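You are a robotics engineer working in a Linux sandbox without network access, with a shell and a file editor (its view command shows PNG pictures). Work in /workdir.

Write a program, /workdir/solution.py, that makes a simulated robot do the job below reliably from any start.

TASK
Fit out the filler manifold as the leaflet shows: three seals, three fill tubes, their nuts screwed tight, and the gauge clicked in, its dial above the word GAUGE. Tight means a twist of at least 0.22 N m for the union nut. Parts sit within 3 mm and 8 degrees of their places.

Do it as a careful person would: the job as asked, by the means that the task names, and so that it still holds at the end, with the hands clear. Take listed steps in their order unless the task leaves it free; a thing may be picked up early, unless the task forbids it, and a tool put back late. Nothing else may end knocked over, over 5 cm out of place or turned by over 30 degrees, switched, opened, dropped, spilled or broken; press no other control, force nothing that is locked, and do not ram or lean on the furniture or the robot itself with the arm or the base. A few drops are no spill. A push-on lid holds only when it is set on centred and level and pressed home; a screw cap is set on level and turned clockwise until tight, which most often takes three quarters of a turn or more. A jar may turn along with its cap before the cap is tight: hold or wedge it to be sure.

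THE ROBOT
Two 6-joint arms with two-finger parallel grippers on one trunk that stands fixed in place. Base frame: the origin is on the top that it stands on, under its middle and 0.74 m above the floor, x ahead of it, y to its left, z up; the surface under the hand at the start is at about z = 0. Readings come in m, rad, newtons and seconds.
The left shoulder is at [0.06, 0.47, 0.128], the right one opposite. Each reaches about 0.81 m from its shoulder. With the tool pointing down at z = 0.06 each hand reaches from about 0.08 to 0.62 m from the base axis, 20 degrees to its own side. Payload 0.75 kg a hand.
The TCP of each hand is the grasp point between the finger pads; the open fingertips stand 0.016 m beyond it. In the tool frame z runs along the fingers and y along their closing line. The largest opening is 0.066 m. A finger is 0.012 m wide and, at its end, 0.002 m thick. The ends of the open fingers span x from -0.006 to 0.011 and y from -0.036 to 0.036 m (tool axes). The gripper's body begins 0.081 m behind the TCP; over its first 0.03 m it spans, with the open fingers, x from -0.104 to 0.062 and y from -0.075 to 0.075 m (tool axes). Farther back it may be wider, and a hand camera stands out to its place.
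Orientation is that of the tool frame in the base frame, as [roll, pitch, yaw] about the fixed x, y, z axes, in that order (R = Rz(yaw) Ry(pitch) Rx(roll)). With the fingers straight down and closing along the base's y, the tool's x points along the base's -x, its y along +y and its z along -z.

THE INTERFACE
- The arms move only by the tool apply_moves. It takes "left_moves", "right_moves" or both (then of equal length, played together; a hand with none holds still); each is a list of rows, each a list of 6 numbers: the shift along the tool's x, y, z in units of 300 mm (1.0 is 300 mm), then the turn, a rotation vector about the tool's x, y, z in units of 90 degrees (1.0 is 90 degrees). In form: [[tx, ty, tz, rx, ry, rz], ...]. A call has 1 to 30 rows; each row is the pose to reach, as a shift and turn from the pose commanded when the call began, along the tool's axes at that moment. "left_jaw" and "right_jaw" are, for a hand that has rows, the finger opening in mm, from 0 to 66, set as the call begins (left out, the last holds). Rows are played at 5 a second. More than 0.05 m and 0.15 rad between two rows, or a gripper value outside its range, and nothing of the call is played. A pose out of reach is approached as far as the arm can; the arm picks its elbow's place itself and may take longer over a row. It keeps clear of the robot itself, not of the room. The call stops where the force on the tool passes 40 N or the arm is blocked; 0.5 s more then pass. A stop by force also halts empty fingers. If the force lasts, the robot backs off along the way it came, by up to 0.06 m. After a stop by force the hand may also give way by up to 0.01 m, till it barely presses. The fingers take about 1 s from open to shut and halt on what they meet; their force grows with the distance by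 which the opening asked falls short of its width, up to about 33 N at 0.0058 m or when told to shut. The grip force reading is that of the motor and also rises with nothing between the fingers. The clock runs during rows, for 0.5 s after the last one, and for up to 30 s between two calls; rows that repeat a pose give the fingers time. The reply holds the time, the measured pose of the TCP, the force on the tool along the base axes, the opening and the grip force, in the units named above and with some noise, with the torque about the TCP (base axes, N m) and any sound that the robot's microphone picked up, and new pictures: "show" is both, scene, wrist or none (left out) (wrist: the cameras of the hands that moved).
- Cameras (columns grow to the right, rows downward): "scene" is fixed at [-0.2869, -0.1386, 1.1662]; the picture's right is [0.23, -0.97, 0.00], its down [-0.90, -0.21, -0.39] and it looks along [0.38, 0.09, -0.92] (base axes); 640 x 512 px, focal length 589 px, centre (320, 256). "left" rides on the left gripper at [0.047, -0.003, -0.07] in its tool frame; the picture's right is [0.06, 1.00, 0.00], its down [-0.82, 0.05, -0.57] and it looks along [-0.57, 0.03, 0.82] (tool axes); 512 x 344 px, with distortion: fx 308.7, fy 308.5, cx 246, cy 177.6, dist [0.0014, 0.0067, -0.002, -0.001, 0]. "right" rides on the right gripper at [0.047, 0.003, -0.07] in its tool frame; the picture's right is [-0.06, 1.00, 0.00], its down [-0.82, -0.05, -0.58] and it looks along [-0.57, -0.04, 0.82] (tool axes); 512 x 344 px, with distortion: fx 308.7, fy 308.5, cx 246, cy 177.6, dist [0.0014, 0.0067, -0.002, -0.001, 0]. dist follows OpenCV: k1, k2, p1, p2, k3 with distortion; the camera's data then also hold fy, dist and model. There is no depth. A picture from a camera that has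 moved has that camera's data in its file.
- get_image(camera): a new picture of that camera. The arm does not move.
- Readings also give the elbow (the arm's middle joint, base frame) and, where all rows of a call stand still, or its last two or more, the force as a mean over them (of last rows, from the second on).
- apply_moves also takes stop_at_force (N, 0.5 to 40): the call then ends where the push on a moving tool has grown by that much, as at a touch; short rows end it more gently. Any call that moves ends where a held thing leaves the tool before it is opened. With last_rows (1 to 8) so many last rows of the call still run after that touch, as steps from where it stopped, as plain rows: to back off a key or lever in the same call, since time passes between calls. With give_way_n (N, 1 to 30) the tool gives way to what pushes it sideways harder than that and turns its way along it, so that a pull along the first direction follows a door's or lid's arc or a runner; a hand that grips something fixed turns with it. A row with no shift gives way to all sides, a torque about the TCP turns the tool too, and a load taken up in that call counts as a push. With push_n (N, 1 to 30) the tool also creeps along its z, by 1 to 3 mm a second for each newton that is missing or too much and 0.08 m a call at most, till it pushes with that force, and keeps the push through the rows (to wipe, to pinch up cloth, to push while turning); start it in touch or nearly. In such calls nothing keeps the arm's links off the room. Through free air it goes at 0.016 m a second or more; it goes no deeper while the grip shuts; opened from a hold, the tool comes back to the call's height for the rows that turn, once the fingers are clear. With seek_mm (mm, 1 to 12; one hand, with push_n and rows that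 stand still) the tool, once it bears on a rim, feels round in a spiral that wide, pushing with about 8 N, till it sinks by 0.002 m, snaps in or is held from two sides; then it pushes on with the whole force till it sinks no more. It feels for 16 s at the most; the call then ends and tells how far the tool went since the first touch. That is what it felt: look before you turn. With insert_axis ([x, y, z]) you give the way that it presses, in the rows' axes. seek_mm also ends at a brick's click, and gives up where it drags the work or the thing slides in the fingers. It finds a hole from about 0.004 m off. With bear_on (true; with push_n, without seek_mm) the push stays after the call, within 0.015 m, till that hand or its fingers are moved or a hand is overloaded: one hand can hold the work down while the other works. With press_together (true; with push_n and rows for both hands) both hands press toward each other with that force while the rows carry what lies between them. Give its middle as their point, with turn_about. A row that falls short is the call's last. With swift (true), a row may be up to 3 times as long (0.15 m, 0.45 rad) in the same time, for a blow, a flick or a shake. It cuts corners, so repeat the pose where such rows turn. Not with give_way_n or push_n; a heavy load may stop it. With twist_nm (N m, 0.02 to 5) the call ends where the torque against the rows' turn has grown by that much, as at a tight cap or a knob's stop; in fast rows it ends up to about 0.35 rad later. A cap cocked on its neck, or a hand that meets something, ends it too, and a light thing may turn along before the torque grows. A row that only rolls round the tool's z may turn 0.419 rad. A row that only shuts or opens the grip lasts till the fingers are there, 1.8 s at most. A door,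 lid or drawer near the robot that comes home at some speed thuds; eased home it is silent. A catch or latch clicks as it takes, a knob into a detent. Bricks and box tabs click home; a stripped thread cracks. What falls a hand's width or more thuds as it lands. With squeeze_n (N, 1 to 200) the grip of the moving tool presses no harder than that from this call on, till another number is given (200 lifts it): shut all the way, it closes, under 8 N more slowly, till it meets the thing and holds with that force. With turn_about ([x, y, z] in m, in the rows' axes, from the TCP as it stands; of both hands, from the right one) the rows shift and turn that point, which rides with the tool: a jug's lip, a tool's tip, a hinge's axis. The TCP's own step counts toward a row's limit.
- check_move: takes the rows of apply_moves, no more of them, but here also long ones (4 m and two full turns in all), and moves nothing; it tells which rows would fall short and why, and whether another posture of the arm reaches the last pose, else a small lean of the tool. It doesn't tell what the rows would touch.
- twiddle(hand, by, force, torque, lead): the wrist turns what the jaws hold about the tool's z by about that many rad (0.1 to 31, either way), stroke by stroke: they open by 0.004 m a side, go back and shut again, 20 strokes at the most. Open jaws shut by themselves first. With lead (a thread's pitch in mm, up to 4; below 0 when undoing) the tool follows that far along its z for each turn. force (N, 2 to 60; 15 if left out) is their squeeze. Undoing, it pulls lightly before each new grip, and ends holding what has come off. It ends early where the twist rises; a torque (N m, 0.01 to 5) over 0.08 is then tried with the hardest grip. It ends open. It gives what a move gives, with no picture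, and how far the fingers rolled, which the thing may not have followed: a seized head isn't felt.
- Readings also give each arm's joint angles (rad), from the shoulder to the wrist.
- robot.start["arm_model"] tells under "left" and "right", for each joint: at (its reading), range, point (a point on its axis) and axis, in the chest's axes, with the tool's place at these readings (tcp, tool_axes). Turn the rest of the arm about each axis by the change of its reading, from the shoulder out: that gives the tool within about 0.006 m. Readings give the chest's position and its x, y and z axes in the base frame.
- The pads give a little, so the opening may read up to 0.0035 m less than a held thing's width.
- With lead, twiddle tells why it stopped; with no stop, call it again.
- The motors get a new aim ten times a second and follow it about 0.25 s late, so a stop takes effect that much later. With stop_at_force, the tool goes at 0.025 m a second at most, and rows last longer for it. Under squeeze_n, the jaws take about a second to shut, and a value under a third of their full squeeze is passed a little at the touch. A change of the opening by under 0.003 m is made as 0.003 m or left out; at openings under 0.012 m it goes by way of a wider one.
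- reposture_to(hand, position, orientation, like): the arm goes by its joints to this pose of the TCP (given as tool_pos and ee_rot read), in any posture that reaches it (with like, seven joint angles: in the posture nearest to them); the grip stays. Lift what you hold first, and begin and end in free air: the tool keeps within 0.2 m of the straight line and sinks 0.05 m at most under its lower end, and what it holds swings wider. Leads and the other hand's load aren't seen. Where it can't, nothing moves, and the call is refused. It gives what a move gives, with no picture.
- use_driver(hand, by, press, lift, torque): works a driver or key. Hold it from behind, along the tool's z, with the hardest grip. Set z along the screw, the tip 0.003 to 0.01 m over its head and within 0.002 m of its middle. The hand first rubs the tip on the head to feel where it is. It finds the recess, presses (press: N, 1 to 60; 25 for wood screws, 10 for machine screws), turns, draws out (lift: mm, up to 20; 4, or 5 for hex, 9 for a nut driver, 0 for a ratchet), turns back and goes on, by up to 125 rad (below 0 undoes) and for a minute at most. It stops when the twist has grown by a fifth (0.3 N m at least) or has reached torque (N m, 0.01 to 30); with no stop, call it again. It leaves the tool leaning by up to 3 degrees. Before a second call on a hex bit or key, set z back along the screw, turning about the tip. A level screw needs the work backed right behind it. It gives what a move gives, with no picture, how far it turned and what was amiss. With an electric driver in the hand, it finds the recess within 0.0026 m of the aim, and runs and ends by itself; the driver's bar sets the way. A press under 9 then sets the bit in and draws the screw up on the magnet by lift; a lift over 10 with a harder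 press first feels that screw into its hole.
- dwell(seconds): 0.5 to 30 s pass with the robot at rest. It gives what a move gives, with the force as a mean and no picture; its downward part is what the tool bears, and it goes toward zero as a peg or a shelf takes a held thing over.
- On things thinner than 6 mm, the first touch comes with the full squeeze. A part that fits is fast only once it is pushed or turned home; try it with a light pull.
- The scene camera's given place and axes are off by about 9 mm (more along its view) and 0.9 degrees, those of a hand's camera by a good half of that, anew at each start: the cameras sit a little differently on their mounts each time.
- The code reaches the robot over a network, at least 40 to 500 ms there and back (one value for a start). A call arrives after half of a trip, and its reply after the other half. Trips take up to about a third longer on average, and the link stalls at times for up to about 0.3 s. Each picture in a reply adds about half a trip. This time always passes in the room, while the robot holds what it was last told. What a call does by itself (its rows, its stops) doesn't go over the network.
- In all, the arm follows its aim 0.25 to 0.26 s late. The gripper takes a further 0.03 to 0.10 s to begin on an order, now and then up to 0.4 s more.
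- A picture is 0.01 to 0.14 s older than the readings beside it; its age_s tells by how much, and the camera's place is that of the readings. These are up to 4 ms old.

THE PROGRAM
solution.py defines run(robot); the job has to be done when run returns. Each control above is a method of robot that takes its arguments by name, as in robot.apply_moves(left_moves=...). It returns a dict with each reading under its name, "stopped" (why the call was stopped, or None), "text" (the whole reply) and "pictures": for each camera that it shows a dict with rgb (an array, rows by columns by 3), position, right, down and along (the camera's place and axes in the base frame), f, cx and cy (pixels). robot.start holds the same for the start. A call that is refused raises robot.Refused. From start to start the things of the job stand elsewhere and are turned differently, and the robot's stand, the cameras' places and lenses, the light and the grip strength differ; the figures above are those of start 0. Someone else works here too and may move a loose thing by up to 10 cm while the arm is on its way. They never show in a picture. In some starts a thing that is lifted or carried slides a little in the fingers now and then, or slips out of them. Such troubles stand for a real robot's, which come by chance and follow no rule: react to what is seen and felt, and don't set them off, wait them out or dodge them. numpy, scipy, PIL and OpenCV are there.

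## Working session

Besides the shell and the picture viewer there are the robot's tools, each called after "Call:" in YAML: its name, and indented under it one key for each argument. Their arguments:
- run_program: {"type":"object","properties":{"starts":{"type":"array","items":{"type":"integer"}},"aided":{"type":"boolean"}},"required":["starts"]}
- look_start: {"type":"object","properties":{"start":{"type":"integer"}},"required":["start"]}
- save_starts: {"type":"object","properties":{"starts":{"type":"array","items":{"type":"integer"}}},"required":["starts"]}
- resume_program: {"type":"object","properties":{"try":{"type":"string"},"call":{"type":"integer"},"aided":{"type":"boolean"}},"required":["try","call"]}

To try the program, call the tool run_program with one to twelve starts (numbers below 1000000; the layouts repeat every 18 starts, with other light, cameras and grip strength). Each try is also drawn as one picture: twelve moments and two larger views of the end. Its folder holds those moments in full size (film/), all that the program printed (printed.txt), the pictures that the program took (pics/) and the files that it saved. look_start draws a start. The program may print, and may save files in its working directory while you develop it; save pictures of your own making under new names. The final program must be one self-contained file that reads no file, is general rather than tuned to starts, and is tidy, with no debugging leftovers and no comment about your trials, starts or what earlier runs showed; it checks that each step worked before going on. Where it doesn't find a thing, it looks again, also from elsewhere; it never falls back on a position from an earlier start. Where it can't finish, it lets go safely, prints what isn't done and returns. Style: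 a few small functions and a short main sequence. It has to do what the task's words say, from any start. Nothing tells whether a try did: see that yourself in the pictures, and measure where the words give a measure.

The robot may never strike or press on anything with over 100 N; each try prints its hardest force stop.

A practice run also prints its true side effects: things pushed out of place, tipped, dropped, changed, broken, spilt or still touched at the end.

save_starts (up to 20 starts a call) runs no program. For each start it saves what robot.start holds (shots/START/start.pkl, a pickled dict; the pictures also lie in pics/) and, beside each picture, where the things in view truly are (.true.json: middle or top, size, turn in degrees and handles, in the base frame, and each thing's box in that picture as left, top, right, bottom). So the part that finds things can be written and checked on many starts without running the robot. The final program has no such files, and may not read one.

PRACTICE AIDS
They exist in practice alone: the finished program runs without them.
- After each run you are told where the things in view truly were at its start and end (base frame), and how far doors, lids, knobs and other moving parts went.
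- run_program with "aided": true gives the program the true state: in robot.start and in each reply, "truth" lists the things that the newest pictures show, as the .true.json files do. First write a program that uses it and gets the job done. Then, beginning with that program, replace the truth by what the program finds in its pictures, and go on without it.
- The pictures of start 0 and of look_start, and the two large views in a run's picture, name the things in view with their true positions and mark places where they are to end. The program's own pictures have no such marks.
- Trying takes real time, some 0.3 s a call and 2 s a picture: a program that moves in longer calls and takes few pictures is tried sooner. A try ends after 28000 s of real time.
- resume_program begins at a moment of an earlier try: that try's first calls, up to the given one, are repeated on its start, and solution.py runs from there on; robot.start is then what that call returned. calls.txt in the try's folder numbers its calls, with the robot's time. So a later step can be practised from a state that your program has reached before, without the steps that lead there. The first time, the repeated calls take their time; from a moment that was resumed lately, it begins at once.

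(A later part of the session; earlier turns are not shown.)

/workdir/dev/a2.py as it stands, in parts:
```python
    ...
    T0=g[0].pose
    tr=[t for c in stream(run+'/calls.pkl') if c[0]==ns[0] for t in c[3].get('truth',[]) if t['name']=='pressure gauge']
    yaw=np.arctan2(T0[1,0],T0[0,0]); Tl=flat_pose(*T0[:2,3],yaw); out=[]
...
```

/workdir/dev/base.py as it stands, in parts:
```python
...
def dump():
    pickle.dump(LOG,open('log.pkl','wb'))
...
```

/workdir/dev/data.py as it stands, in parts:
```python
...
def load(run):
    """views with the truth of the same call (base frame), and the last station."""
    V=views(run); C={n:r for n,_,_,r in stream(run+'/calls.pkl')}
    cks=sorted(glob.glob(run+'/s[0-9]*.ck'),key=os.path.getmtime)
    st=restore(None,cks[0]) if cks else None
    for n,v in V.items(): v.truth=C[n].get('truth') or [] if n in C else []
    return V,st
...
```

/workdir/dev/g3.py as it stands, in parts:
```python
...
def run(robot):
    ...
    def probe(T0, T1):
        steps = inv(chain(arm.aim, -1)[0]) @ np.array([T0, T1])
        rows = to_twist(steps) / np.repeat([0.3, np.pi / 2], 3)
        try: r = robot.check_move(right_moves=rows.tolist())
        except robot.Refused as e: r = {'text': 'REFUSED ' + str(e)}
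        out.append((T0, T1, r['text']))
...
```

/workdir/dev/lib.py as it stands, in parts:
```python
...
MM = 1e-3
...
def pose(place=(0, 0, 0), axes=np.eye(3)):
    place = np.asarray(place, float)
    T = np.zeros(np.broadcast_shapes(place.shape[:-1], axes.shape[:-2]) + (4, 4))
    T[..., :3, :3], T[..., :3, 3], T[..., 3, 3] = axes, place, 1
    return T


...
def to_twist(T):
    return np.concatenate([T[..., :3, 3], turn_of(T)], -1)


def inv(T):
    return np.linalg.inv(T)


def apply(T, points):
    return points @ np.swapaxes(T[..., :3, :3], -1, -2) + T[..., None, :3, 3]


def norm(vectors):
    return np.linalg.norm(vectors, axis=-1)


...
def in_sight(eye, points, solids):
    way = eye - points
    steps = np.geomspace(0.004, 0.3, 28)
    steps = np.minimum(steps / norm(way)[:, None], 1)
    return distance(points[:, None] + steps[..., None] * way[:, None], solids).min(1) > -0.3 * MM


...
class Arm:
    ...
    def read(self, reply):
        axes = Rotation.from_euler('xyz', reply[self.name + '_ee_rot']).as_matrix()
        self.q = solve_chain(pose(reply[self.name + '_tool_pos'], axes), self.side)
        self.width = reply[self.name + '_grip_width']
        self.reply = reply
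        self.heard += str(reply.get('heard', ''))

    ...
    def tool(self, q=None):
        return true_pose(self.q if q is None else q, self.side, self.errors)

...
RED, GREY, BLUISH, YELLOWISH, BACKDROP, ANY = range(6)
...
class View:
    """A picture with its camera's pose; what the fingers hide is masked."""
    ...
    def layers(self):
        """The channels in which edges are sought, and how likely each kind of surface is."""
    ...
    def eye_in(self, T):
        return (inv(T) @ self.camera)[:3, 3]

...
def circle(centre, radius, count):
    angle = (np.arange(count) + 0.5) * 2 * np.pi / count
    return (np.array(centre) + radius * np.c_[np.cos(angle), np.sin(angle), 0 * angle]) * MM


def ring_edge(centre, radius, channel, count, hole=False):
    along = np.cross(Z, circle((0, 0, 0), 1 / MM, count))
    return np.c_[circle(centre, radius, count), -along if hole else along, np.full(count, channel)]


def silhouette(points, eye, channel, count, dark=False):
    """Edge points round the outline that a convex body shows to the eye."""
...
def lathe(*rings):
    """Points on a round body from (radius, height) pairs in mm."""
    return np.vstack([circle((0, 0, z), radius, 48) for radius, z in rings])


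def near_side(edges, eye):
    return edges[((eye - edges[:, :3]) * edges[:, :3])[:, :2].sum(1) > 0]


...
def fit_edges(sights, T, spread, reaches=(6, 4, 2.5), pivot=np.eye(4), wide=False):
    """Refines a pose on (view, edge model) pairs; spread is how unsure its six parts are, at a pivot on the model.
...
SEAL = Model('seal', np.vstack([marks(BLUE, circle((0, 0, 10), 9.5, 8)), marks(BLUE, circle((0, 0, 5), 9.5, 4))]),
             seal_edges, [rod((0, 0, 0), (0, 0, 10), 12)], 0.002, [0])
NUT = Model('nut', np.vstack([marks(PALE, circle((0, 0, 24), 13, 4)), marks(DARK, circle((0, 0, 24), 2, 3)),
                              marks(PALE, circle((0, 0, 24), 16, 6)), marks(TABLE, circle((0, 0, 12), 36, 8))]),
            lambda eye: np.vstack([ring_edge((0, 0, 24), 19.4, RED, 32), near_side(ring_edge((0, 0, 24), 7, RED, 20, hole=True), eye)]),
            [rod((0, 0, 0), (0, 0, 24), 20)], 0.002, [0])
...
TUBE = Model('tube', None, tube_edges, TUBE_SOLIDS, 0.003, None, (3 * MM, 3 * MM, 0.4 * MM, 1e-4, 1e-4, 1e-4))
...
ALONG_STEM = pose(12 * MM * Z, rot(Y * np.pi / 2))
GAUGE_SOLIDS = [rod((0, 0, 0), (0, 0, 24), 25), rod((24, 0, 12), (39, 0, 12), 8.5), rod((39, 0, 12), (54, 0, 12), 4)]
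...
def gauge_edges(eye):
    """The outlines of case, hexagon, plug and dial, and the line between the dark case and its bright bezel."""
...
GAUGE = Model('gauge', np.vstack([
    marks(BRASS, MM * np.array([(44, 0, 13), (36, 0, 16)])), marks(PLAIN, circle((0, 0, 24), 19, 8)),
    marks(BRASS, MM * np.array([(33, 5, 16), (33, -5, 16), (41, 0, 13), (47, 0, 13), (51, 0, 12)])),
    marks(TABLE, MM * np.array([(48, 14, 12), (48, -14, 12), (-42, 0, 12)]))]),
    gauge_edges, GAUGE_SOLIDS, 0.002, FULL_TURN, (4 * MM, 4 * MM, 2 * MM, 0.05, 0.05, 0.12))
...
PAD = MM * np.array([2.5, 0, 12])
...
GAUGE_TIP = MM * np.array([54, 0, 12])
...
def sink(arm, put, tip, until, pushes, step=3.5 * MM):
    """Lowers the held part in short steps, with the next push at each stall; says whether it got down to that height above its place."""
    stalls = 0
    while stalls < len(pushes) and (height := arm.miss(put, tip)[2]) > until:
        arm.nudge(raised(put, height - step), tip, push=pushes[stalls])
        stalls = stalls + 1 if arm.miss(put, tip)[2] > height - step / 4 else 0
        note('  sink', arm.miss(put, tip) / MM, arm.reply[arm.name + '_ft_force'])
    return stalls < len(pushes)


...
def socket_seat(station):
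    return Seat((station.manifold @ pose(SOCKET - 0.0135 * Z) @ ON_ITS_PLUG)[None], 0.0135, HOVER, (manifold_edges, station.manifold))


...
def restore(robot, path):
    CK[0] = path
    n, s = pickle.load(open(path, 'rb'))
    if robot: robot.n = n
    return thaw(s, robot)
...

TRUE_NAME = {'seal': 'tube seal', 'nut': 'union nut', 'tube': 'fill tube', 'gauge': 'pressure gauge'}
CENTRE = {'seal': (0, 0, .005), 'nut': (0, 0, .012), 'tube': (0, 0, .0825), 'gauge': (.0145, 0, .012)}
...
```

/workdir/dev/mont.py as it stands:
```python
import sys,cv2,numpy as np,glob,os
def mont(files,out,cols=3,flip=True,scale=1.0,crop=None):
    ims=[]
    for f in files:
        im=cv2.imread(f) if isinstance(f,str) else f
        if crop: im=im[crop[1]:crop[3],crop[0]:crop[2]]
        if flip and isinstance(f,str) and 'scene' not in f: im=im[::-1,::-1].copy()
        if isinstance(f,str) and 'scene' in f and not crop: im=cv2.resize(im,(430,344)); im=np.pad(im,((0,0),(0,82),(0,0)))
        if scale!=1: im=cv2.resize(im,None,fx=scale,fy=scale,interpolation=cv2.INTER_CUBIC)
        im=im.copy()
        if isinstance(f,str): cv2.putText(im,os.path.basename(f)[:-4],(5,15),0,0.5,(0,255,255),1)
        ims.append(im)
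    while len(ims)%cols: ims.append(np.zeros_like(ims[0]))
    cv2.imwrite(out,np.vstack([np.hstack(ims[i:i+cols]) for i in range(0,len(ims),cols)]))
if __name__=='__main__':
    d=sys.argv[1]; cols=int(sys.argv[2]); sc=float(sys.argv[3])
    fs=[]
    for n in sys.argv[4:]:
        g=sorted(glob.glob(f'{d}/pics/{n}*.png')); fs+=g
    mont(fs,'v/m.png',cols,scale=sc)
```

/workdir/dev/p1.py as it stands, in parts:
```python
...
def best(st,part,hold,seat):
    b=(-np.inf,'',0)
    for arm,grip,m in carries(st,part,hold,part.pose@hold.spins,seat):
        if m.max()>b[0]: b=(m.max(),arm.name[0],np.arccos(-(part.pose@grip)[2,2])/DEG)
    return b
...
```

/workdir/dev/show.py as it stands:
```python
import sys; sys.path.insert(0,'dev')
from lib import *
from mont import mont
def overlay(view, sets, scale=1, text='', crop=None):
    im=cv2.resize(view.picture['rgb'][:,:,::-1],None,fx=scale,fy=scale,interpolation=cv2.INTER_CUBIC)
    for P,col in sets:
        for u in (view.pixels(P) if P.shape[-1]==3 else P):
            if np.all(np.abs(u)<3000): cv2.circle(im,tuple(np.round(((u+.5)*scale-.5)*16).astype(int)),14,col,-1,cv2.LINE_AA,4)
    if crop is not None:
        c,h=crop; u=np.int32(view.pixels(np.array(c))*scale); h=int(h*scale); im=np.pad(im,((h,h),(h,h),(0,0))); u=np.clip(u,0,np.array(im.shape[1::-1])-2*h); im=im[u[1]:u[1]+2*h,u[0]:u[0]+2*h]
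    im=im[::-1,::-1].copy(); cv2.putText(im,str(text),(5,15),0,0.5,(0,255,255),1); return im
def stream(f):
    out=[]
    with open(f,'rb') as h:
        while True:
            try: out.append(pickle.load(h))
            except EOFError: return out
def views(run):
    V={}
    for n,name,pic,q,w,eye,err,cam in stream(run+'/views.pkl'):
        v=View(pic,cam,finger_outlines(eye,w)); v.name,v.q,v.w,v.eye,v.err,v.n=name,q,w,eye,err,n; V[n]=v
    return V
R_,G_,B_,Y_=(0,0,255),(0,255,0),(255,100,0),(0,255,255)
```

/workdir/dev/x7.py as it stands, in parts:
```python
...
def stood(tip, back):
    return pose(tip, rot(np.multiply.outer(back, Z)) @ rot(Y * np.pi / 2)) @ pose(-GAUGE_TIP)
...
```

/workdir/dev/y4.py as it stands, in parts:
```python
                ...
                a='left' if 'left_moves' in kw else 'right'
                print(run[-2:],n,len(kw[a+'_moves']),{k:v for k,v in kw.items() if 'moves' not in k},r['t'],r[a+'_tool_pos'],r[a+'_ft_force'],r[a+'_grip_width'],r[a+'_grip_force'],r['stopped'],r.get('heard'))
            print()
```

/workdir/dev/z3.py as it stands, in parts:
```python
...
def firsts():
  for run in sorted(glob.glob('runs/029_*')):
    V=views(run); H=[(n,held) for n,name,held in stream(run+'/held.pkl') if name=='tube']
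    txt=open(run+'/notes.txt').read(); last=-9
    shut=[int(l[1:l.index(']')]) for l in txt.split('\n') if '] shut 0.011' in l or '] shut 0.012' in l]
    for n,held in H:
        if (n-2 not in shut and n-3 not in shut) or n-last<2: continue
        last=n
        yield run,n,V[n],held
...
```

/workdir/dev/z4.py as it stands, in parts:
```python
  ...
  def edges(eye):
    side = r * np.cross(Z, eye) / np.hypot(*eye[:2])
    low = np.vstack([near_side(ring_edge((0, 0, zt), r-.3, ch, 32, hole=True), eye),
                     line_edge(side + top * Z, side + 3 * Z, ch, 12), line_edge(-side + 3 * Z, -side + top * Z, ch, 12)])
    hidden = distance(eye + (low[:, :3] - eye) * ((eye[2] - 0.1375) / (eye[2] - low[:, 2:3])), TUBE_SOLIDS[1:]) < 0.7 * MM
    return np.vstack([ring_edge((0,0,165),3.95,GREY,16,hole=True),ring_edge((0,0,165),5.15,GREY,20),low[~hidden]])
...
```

```bash
cd /workdir && cat > dev/a3.py <<'E'
import sys; sys.path.insert(0,'dev')
from show import *
run='runs/'+sys.argv[1]; V=views(run); ims=[]
ns=list(map(int,sys.argv[2:]))
H={n:h for n,name,h in stream(run+'/held.pkl')}; N={n:name for n,name,h in stream(run+'/held.pkl')}
for n in ns:
    v=V[n]; sets=[]
    if n in H:
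        T=v.camera@inv(v.eye)@H[n]; m={'gauge':GAUGE,'seal':SEAL,'nut':NUT,'tube':TUBE}[N[n]]
        sets=[(apply(T,m.edges(v.eye_in(T))[:,:3]),R_)]
    ims.append(overlay(v,sets,1,n))
mont(ims,'v/m.png',3)
for n,name,kw,r in stream(run+'/calls.pkl'):
    if min(ns)<=n<=max(ns)+8:
        s='right' if 'right_moves' in kw else 'left'
        g=[t for t in r.get('truth',[]) if t['name']=='pressure gauge']
        print(n,len(kw[s+'_moves']),np.round(r[s+'_tool_pos'],3),r[s+'_ft_force'],r[s+'_grip_width'],r[s+'_grip_force'],g and (g[0]['centre'],g[0]['tilt']))
E
python3 dev/a3.py 037_start84 594 595 600
```

```text
594 6 [ 0.269 -0.388  0.11 ] [2.5, 1.0, 5.5] 0.04 0.1 ([0.27, -0.39, 0.056], 0)
595 4 [ 0.274 -0.389  0.094] [-0.8, 0.8, 4.0] 0.04 0.0 ([0.27, -0.39, 0.056], 0)
596 3 [ 0.273 -0.388  0.081] [1.0, 0.9, 5.5] 0.04 0.0 ([0.27, -0.39, 0.056], 0)
597 2 [ 0.273 -0.388  0.075] [-4.1, -1.4, 2.7] 0.04 0.0 ([0.27, -0.39, 0.056], 0)
598 8 [ 0.273 -0.388  0.074] [-4.5, -1.3, 1.4] 0.0231 31.2 ([0.27, -0.39, 0.056], 0)
599 11 [ 0.273 -0.389  0.188] [0.0, 0.2, -7.3] 0.0231 31.0 ([0.268, -0.391, 0.145], 0)
600 19 [ 0.207 -0.155  0.252] [6.6, 7.5, 3.7] 0.0233 31.3 ([0.209, -0.154, 0.201], 5)
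601 3 [ 0.209 -0.154  0.237] [2.2, -1.0, 11.1] 0.0231 31.0 ([0.21, -0.152, 0.187], 5)
602 2 [ 0.21  -0.153  0.237] [1.0, -1.9, 18.4] 0.0231 31.1 ([0.21, -0.152, 0.186], 6)
603 2 [ 0.209 -0.153  0.237] [-6.7, -5.2, 12.2] 0.0231 31.1 ([0.21, -0.152, 0.186], 6)
604 2 [ 0.21  -0.153  0.237] [-3.4, -0.4, 21.3] 0.0231 31.2 ([0.21, -0.152, 0.186], 6)
605 2 [ 0.21  -0.153  0.236] [1.0, -3.6, 27.6] 0.0231 31.3 ([0.211, -0.152, 0.186], 6)
606 2 [ 0.21  -0.156  0.234] [-8.7, -11.5, 19.3] 0.0234 31.2 ([0.21, -0.154, 0.186], 3)
607 2 [ 0.21  -0.156  0.234] [-10.9, -16.4, 20.7] 0.0231 31.2 ([0.21, -0.154, 0.186], 3)
608 4 [ 0.21  -0.156  0.234] [-10.6, -16.2, 21.9] 0.0231 30.5 ([0.21, -0.154, 0.186], 3)
```

View /workdir/v/m.png

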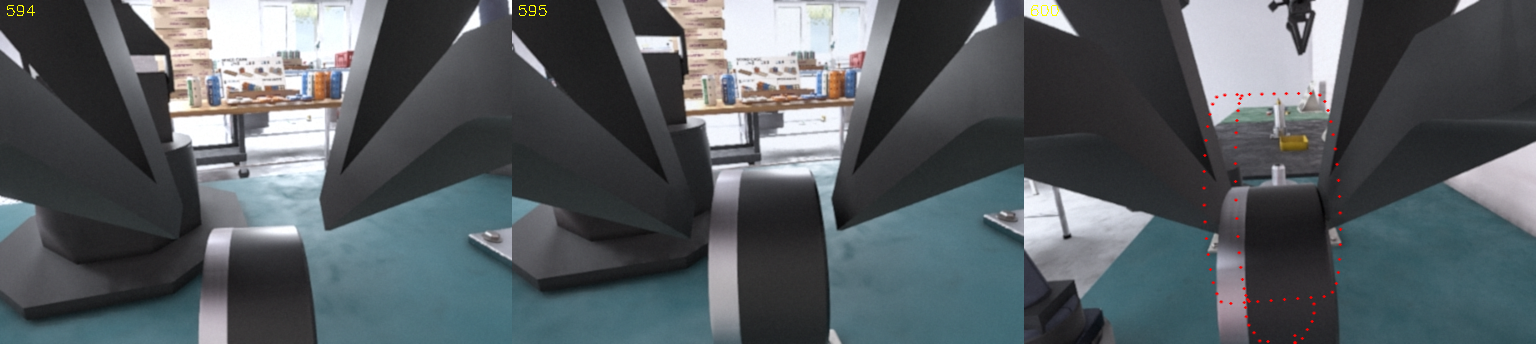

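```bash
cd /workdir && rng(){ awk -F'[][]' -v a=$2 -v b=$3 '$2>=a && $2<=b' runs/037_start$1/notes.txt | grep -v "CHECK\|settle\|  lie\|\] parts\|  sink" | uniq | cut -c1-${4:-165}; }; echo 88; rng 88 535 650; echo 86; rng 86 76 175 | grep -v "plan\|again"
```

```text
88
[535] in hand [0.9] [ 0.245 -0.022  1.249 -2.21  32.398  9.028] w 0.0481 TRUE (array([-1.5, -0.3,  0.3]), 1) 
[535] drift 0.0 [0. 0. 0.] [0.8  0.8  0.15]
[545] down [ 0.8   -0.122  0.35 ]
[547] plan gauge -0.4377 right pitch -37.9987 [ 0.726  0.207  1.996 -0.22   1.579  2.892] [ 1.021 -0.222  2.035  0.449  0.797 -0.783]
[549] again gauge 0.7907 1 [-1.994 -4.089 -1.531 -3.172  0.887  0.034]
[550] again gauge 0.7571 1 [-0.696  1.01   0.718 13.296  1.002 -0.027]
[553] shut 0.0231 [ 0.344  0.31  -0.221]
[556] in hand [0.45, 0.59, 0.6] [-0.06  -0.114  4.949  4.803 -6.888 16.384] w 0.0231 TRUE (array([-3. , -1.5,  3.3]), 0) 
[557] in hand [0.58, 0.61, 0.58] [ 0.039 -0.11  -0.217  1.667  7.067  5.437] w 0.0231 TRUE (array([-3.2, -2.4,  4.1]), 0) 
[557] drift 0.4167 [-0.153 -0.001  0.011] [0.379 0.8   0.15 ]
[565] landed on the rim [0. 0. 0.]
[567] in hand [0.62, 0.6, 0.61] [ 0.057 -0.112  0.483  7.006 -3.509  1.31 ] w 0.0231 TRUE (array([-3.2, -1.9,  2.8]), 1) 
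[567] drift 0.5 [0.072 0.    0.007] [0.39 0.8  0.15]
[574] landed on the rim [0. 0. 0.]
[576] in hand [0.66, 0.68, 0.7] [ 0.383  0.146  0.199 -8.573 23.83  -1.922] w 0.0231 TRUE (array([-3.6, -1.9,  2.6]), 2) 
[576] drift 0.5833 [-0.062 -0.     0.006] [0.391 0.8   0.15 ]
[581] landed on the rim [1.78  1.293 0.   ]
[583] in hand [0.69, 0.66, 0.67] [-0.196 -0.085  0.052  2.267 24.77   3.108] w 0.0231 TRUE (array([-4.1, -2.3,  3.1]), 0) 
[583] drift 0.4167 [-0.08  -0.001  0.011] [0.398 0.8   0.15 ]
[594] landed on the rim [-2.2  0.   0. ]
[596] in hand [0.66, 0.67, 0.53] [ 0.235  0.065 -0.294 -1.797 -8.619 -2.39 ] w 0.0231 TRUE (array([-3.8, -1.4,  3.5]), 1) 
[596] drift 0.4167 [-0.019 -0.     0.009] [0.404 0.8   0.15 ]
[612] landed on the rim [ 1.78  -1.293  0.   ]
[614] in hand [0.46, 0.65, 0.55] [ 2.295  0.141  2.315 -7.351 46.426 -0.138] w 0.0231 TRUE (array([-3.5, -1.8,  3.5]), 3) 
[615] in hand [0.72, 0.73, 0.64] [ 0.107 -0.111  0.225  4.651  6.321  2.251] w 0.0231 TRUE (array([-3.4, -1.7,  2.8]), 0) 
[615] drift 0.0 [0. 0. 0.] [0.8  0.8  0.15]
[625] landed on the rim [-0.68   2.092  0.   ]
[627] in hand [0.71, 0.71, 0.7] [-0.163  0.179  1.397 -1.801  8.862 -6.283] w 0.0231 TRUE (array([-3.5, -1.8,  2.7]), 1) 
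[627] drift 0.0833 [0.268 0.    0.002] [0.66 0.8  0.15]
[641] down [0.465 0.513 2.612]
[642] press 8 [ 0.07  -0.255  2.51 ] [7.0, 13.4, 6.5]
[643] press 13 [ 0.071 -0.451  2.315] [4.7, 6.5, 16.5]
[644] apply_moves TEXT ['heard: snap'] None
[644] press 18 [ 0.089 -0.165  1.495] [5.5, 10.5, 18.9]
[647] ===== checking the gauge
[650] gauge check 0.7243 [ -0.559  -0.023  -0.66  -23.123  -2.619   0.048] ([0.21, -0.105, 0.186], 0, -89.0)
86
[79] drift 0.8356 [ 0.187 -0.124  0.016] [0.07  0.206 0.146]
[79] drift 0.8864 [-0.269  0.015  0.048] [0.065 0.079 0.101]
[79] seated? 0.987 [ 0.385 -0.327  0.253 45.4   26.815 -0.   ] ([0.21, -0.085, 0.153], 0, -15.0)
[79] ===== the seal of head 2
[87] shut 0.0235 [-0.233 -0.406  0.295]
[89] in hand [0.97] [ -0.25   -0.06    0.441   0.137 -11.552   0.551] w 0.0235 TRUE (array([ 0.2,  0.3, -1.1]), 0) 
[89] drift 0.7105 [-0.191 -0.    -0.004] [0.085 0.8   0.148]
[95] drift 0.7778 [-1.175 -0.004  0.028] [0.067 0.8   0.149]
[95] drift 0.775 [ 0.101  0.109 -0.007] [0.133 0.534 0.147]
[95] seated? 0.6212 [  -0.044    0.493    0.675   93.597 -201.829    0.   ] ([0.21, -0.01, 0.153], 0, 39.0)
[95] TROUBLE fit_seal the seal did not sit in its recess
[104] shut 0.0232 [-0.252  0.353 -0.909]
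[106] in hand [1.0] [  0.716  -0.01   -0.146  -4.21  -34.674  -1.575] w 0.0232 TRUE (array([-1.1, -0. ,  0.5]), 1) 
[106] drift 0.9286 [-0.247 -0.803 -0.027] [0.063 0.33  0.144]
[114] drift 1.0 [-0.266  0.06  -0.024] [0.057 0.586 0.145]
[114] drift 0.9111 [-0.158  0.099  0.009] [0.085 0.609 0.145]
[114] seated? 0.9851 [ -1.299  -0.816   2.342 -88.876 154.026  -0.   ] ([0.209, -0.011, 0.155], 9, 45.0)
[114] TROUBLE fit_seal the seal did not sit in its recess
[121] shut 0.03 [-0.119 -0.242 -3.961]
[122] TROUBLE fit_seal the fingers missed the seal
[134] shut 0.0235 [0.207 0.812 2.551]
[136] in hand [0.84, 0.92] [-0.407 -0.076 -1.902 17.99  78.081 -0.719] w 0.0235 TRUE (array([-0.7, -0.7,  0.5]), 9) 
[137] in hand [1.0] [-0.033  0.096 -0.032 19.384 10.246 -2.018] w 0.0235 TRUE (array([-0.6, -0.8,  1.2]), 5) 
[137] drift 0.7931 [ 0.394 -1.056  0.054] [0.091 0.21  0.146]
[148] drift 0.8529 [ 0.185 -0.18   0.002] [0.085 0.441 0.143]
[148] drift 0.5507 [ 0.124 -0.052 -0.001] [0.092 0.489 0.146]
[148] seated? 0.9701 [ -1.758  -0.351   2.244 -42.447 207.229  -0.   ] ([0.212, -0.009, 0.155], 10, 38.0)
[148] TROUBLE fit_seal the seal did not sit in its recess
[157] shut 0.023 [-0.435 -0.406 -2.035]
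[159] in hand [0.79, 1.0] [   1.393   -0.004   -0.698    3.692 -189.235    0.378] w 0.023 TRUE (array([-0.2,  0.5,  0.4]), 10) 
[160] in hand [0.97] [ -0.135   0.009   0.288   2.157 -30.144   0.359] w 0.023 TRUE (array([-0.1,  0.3, -0. ]), 1) 
[160] drift 0.8462 [-0.071 -0.206 -0.019] [0.061 0.568 0.146]
[167] drift 0.8868 [-0.051  0.206 -0.007] [0.051 0.506 0.146]
[167] drift 0.8667 [-0.27  -0.14   0.033] [0.126 0.596 0.146]
[167] seated? 0.913 [ 0.405  0.286 -0.281 42.475 37.433  0.   ] ([0.209, -0.01, 0.153], 0, 34.0)
[167] ===== the tube of head 3
[173] shut 0.0116 [-0.381 -0.188  0.188]
[175] in hand [0.94] [ 0.17   0.011 -0.301 -2.984 -3.019 -5.071] w 0.0116 TRUE (array([-0.1, -0.7,  0.4]), 0) 
```

```bash
cd /workdir && cat > dev/a4.py <<'E'
import sys,glob,re; sys.path.insert(0,'dev')
from show import *
import lib; lib.note=lambda *a:None
D=[]
for run in sorted(glob.glob('runs/03[67]_*')):
    try: st=restore(None,run+'/stood.ck')
    except Exception: continue
    n0=pickle.load(open(run+'/stood.ck','rb'))[0]
    calls=[c for c in stream(run+'/calls.pkl') if c[0]>=n0]
    snap=[c for c in calls if 'snap' in str(c[3].get('heard',''))]
    H=[(n,h) for n,name,h in stream(run+'/held.pkl') if n>n0]
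    if not snap or not H: continue
    V=views(run); v=V[H[0][0]]; arm=getattr(st,v.name)
    after=[c for c in calls if c[0]==snap[0][0]+1][0]; arm.read(after[3])
    goal=socket_seat(st).poses[0]
    true=inv(arm.tool())@goal
    d=lambda h:(goal[:3,:3].T@((arm.tool()@h)[:3,3]-goal[:3,3])/MM).round(1)
    tip=lambda h:(goal[:3,:3].T@(apply(arm.tool()@h,GAUGE_TIP[None])[0]-apply(goal,GAUGE_TIP[None])[0])/MM).round(1)
    T,share,_=fit_edges([(v,gauge_edges)],arm.tool(v.q)@H[0][1],[1.8*MM,.7*MM,1.8*MM,.012,.03,.012],(8,4,2.5),inv(H[0][1])@pose(PAD))
    m=inv(arm.tool(v.q))@T
    g=[p for p in st.parts if p.model is GAUGE][0]
    looks=[V[n] for n in sorted(V) if n0<=n<H[0][0]]
    shut=[c for c in calls if c[2].get(v.name+'_jaw')==0][0]; arm2=getattr(restore(None,run+'/stood.ck'),v.name); arm2.read(shut[3])
    byst=inv(arm2.tool())@g.pose
    print(run[5:],len(H),'stand',d(byst),'grasp',d(H[0][1]),'meas',d(m),'tip',tip(m),'%.2f'%share)
    D.append((run,v,true,H[0][1],looks,g.pose,arm.tool(v.q)))
pickle.dump(D,open('/tmp/face.pkl','wb'))
E
python3 dev/a4.py
```

```text
036_start66 3 stand [-3.2 -0.2 -0.4] grasp [-5.3 -2.9 -0.3] meas [-6.5 -5.  -0.2] tip [-6.4 -5.5 -0.7] 0.48
036_start67 1 stand [ 0.2 -0.3 -0.3] grasp [-2.5 -1.5 -0.1] meas [-0.8 -0.9 -0.3] tip [-0.7 -2.2 -0.5] 0.61
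036_start68 3 stand [ 0.9 -0.2  1.2] grasp [-0.2 -3.1  0. ] meas [ 0.  -0.3 -0.7] tip [-0.1  0.9  0.1] 0.50
036_start69 2 stand [ 0.5 -0.   1.2] grasp [-2.  -2.8  0.1] meas [-0.5 -1.4 -0.2] tip [-0.6 -1.3  0.2] 0.55
036_start70 2 stand [-5.2  0.2  0.7] grasp [-7.1 -1.2 -0.4] meas [-7.  -1.9 -0.6] tip [-6.9 -4.  -1.2] 0.34
036_start71 1 stand [0.  0.3 0.2] grasp [-2.4 -1.6  0.1] meas [-1.4 -0.6 -0.2] tip [-1.5 -0.9  0. ] 0.51
036_start75 1 stand [ 0.2 -1.  -0.1] grasp [-1.3 -2.   0.2] meas [-0.8 -0.8 -0.3] tip [-0.8 -1.3 -0.2] 0.46
036_start77 2 stand [0.5 0.4 0.7] grasp [-1.1 -3.3  0.2] meas [-0.7 -1.2 -0.3] tip [-0.7 -1.  -0.2] 0.52
036_start78 1 stand [1.4 0.7 2.1] grasp [-0.9 -2.6 -0.1] meas [-1.4 -1.7 -0.7] tip [-1.4 -2.5 -0.6] 0.65
036_start79 2 stand [ 0.1 -0.6  0.4] grasp [-3.  -1.9 -0.2] meas [-1.  -0.4 -0.5] tip [-1.1 -0.6 -0.4] 0.53
036_start82 2 stand [0.9 0.4 0.4] grasp [-2.3 -1.5 -0.1] meas [-0.3  0.2 -0.6] tip [-0.3 -1.3 -0.7] 0.45
037_start83 1 stand [ 0.9 -0.5 -0.7] grasp [-1.8 -1.1 -0.1] meas [-1.4 -1.  -0.5] tip [-1.3 -1.5 -0.5] 0.56
037_start84 1 stand [-20.7   1.3   0.3] grasp [-23.1  -0.5   0.1] meas [-21.1   0.6   0.5] tip [-21.1   1.    0.3] 0.13
037_start85 1 stand [ 0.7 -0.4  1.7] grasp [-1.9 -2.8 -0.1] meas [-0.4 -1.6 -0.8] tip [-0.4 -2.2 -0.7] 0.53
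037_start86 2 stand [ 0.7 -0.7  2.5] grasp [ 0.  -3.6  0.4] meas [-0.2 -1.4 -0.2] tip [-0.3 -1.2  0.4] 0.68
037_start87 2 stand [-5.3 -1.5  1. ] grasp [-9.1 -2.2 -0. ] meas [-9.8 -3.2 -0.5] tip [-9.7 -5.2 -1.3] 0.29
037_start88 9 stand [-7.4 -3.6  0.3] grasp [-9.7 -6.8 -0.6] meas [-10.   -8.6  -0.1] tip [-10.2  -3.   -0.4] 0.45
037_start89 1 stand [0.7 0.5 0. ] grasp [-1.5 -2.1 -0.8] meas [-0.  -1.  -1.6] tip [-0.1 -1.5 -1.5] 0.54
037_start90 1 stand [0.3 0.4 0.8] grasp [-1.9 -1.4  0.4] meas [-1.  -0.4 -0.1] tip [-1.  -0.4 -0. ] 0.55
037_start91 2 stand [0.5 0.6 2.1] grasp [-2.6 -2.1  0.4] meas [-0.4 -0.4 -0.2] tip [-0.4  0.1 -0.1] 0.53
037_start92 1 stand [0.9 0.1 0.9] grasp [-1.8 -1.6 -0.1] meas [-0.4 -1.2 -0.5] tip [-0.4 -1.7 -0.5] 0.58
037_start93 2 stand [ 4.9 10.2  0.8] grasp [-3.3 -1.6  0.3] meas [-1.2 -0.6 -0.3] tip [ -3.  -14.6  -0.5] 0.42
037_start94 2 stand [1.1 0.7 1.8] grasp [-1.3 -2.3  0.4] meas [-0.3 -1.4 -0.2] tip [-0.3 -1.6 -0. ] 0.57
```

```bash
cd /workdir && cat > dev/a5.py <<'E'
import sys,glob,re; sys.path.insert(0,'dev')
from show import *
D=pickle.load(open('/tmp/face.pkl','rb')); ims=[]
for run,v,true,held,looks,gp,tool in [D[i] for i in (1,5,9,17)]:
    T=tool@true
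    im=overlay(v,[(apply(T,gauge_edges(v.eye_in(T))[:,:3]),R_)],3,run[-7:])
    ims.append(im[200:,450:1100])
    print(v.eye_in(T)/MM)
mont(ims,'v/m.png',4,scale=.75)
E
python3 dev/a5.py
```

```text
[-49.74  -85.031  15.355]
[-42.18  -72.251  11.524]
[-52.807 -82.555   8.693]
[-49.798 -71.334   8.736]
```

View /workdir/v/m.png

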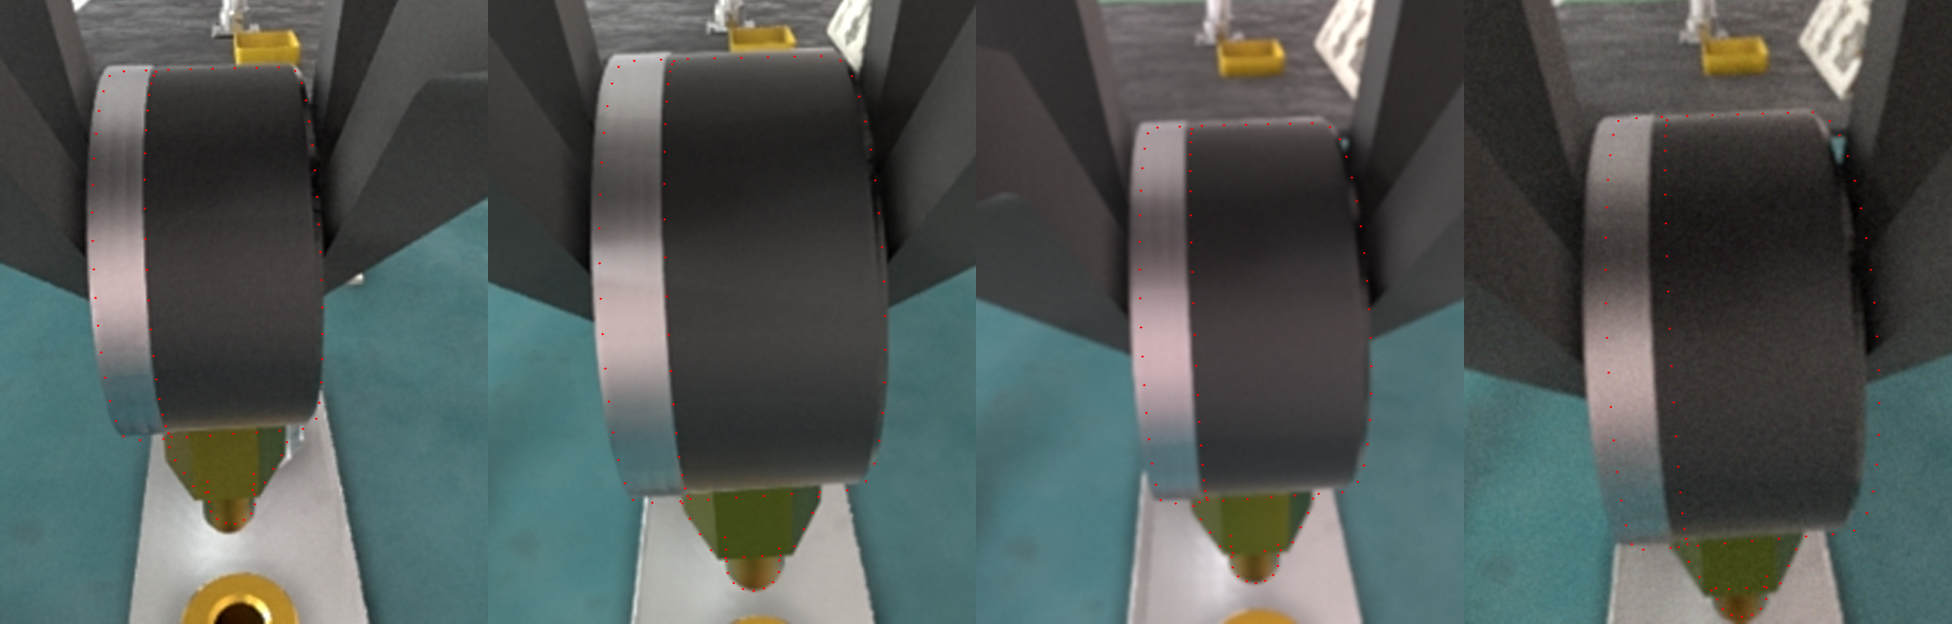

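```bash
cd /workdir && cat > dev/a6.py <<'E'
import sys,glob,re; sys.path.insert(0,'dev')
from show import *
import lib
D=pickle.load(open('/tmp/face.pkl','rb'))
D=[d for d in D if not any(k in d[0] for k in ('start66','start70','start84','start87','start88','start93'))]
def make(p):
    zf,zb,rb,rc,zk,ch,rh,eh,rp,ep,cf=p
    B=[(lathe((rb-cf,zf),(rb,zf+cf),(rb,zb),(rc,zk-ch),(rc-ch,zk)),BACKDROP,48),
       (apply(ALONG_STEM,np.vstack([circle((0,0,z),rh,6) for z in (23,eh)])[:,[1,0,2]]),YELLOWISH,30),
       (apply(ALONG_STEM,lathe((rp,39),(rp,ep-2),(rp-1.4,ep))),YELLOWISH,24)]
    def edges(eye):
        bezel=near_side(ring_edge((0,0,zb),rb-.2,GREY,48,hole=True),eye)
        found=[bezel[in_sight(eye,bezel[:,:3],GAUGE_SOLIDS)]]
        for i,(points,channel,count) in enumerate(B):
            e=silhouette(points,eye,channel,count,dark=i==0)
            behind=e[:,:3]+0.012*(e[:,:3]-eye)/norm(e[:,:3]-eye)[:,None]
            e[(e[:,2]<(zb+.1)*MM)&(i==0),6]=ANY
            found.append(e[in_sight(eye,behind,GAUGE_SOLIDS[:i]+GAUGE_SOLIDS[i+1:])])
        return np.vstack(found)
    return edges
def score(p):
    e=make(p); out=[]; off=[]
    for run,v,true,held,looks,gp,tool in D:
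        T,s,_=fit_edges([(v,e)],tool@true,[.3*MM,.3*MM,1*MM,.015,.015,.01],(6,4,2.5),pose(12*MM*Z))
        out.append(s); off.append(to_twist(inv(tool@true)@T)/MM)
    return np.mean(out),np.mean(off,0)
View.layers=functools.lru_cache(64)(View.layers.__wrapped__)
p=np.array([-.7,5.3,25.2,24.9,24,.8,9.8,39,4,54,.5]); best=score(p); print(best)
for it in range(2):
  for k in range(len(p)):
    for d in (.3,-.3):
        while True:
            q=p.copy(); q[k]+=d; s=score(q)
            if s[0]>best[0]+.002: p,best=q,s
            else: break
  print(p,best)
print(score([0,5.5,25.2,24.9,24,.75,9.8,39,4,54,0]))
E
timeout 560 python3 dev/a6.py
```

```text
(np.float64(0.5869772822962243), array([ -0.021,  -0.093,  -0.316, -12.161,  -2.139, -11.3  ]))
[-0.7  5.  24.3 24.3 24.   1.1  9.8 39.6  3.7 54.3 -0.1] (np.float64(0.7099152361761341), array([ -0.668,  -0.622,  -0.077, -12.383,   0.239, -11.362]))
[-1.   5.  24.3 24.3 24.   1.1  9.8 39.6  3.7 54.3  0.2] (np.float64(0.7387985085139217), array([ -0.635,  -0.498,  -0.06 , -12.83 ,   0.19 , -14.899]))
(np.float64(0.514526933751195), array([-0.077, -0.32 , -0.452, -7.899, -4.006, -6.015]))
```

```bash
cd /workdir && python3 - <<'E'
import json,glob
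for f in sorted(glob.glob('shots/[0-4]/pics/*scene*.true.json')):
    d=json.load(open(f))
    d=d if isinstance(d,list) else d.get('things',d)
    for t in d:
        if 'gauge' in t['name']: print({k:v for k,v in t.items() if k!='box'})
E
```

```text
{'name': 'pressure gauge', 'centre': [0.275, -0.48, 0.012], 'size': [0.05, 0.024, 0.079], 'yaw': 135.0, 'tilt': 90, 'foot_top_z': [0.0, 0.024]}
{'name': 'pressure gauge', 'centre': [0.323, -0.131, 0.012], 'size': [0.05, 0.024, 0.079], 'yaw': -63.0, 'tilt': 90, 'foot_top_z': [0.0, 0.024]}
{'name': 'pressure gauge', 'centre': [0.111, -0.147, 0.012], 'size': [0.05, 0.024, 0.079], 'yaw': -55.0, 'tilt': 90, 'foot_top_z': [0.0, 0.024]}
{'name': 'pressure gauge', 'centre': [0.307, -0.47, 0.018], 'size': [0.05, 0.024, 0.079], 'yaw': 96.0, 'tilt': 99, 'foot_top_z': [-0.001, 0.036]}
{'name': 'pressure gauge', 'centre': [0.049, -0.264, 0.012], 'size': [0.05, 0.024, 0.079], 'yaw': 169.0, 'tilt': 90, 'foot_top_z': [0.0, 0.024]}
```

```bash
cd /workdir && python3 - <<'E'
s=open('dev/a6.py').read()
s=s[:s.index('def score')]+'''
EXTRA=[]
for run in sorted(glob.glob('runs/037_*'))[::2]:
    try: st=restore(None,run+'/s15.ck')
    except Exception: continue
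    V=views(run); EXTRA.append(([V[n] for n in sorted(V)[-2:]],socket_seat(st).poses[0]))
    del V
def score(p,show=False):
    e=make(p); out=[]; off=[]; o2=[]; o3=[]
    for run,v,true,held,looks,gp,tool in D:
        T,s,_=fit_edges([(v,e)],tool@true,[.08*MM,.08*MM,1*MM,.015,.015,.004],(5,3,2.5),pose(12*MM*Z))
        out.append(s); off.append(to_twist(inv(tool@true)@T)/MM)
    for vs,T0 in EXTRA:
        T,s,_=fit_edges([(v,e) for v in vs],T0,[.4*MM,.4*MM,.4*MM,.015,.003,.003],(4,2.5),pose(12*MM*Z)); o2.append(s)
    if show: print(np.mean(out),np.mean(o2),np.mean(off,0))
    return np.mean(out)+.5*np.mean(o2),
View.layers=functools.lru_cache(64)(View.layers.__wrapped__)
score([0,5.5,25.2,24.9,24,.75,9.8,39,4,54,0],1)
p=np.array([-.8,5.1,25,24.6,24,1,9.8,39.3,3.9,54.2,.3]); best=score(p,1)
for d0 in (.3,.15):
  for k in range(len(p)):
    for d in (d0,-d0):
        while True:
            q=p.copy(); q[k]+=d; s=score(q)
            if s[0]>best[0]+.003: p,best=q,s
            else: break
  print(p); score(p,1)
'''
open('dev/a6.py','w').write(s)
E
timeout 570 python3 dev/a6.py
```

```text
0.46781790505286597 0.7093031956447194 [ 0.027 -0.121 -0.469 -8.711 -3.813 -0.947]
0.6079895843190978 0.7122773646495636 [ -0.062  -0.158  -0.15  -12.712  -0.666  -1.957]
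[-0.8  5.1 24.7 24.6 24.   1.   9.8 39.6  3.9 54.2  0.3]
0.6395665914214399 0.7013735251050353 [ -0.083  -0.176  -0.177 -13.046  -0.888  -1.614]
[-0.8   5.1  24.85 24.6  24.    1.    9.8  39.75  3.9  54.2   0.3 ]
0.6470190977358548 0.7054000474903108 [ -0.074  -0.158  -0.158 -12.681  -0.96   -1.75 ]
```

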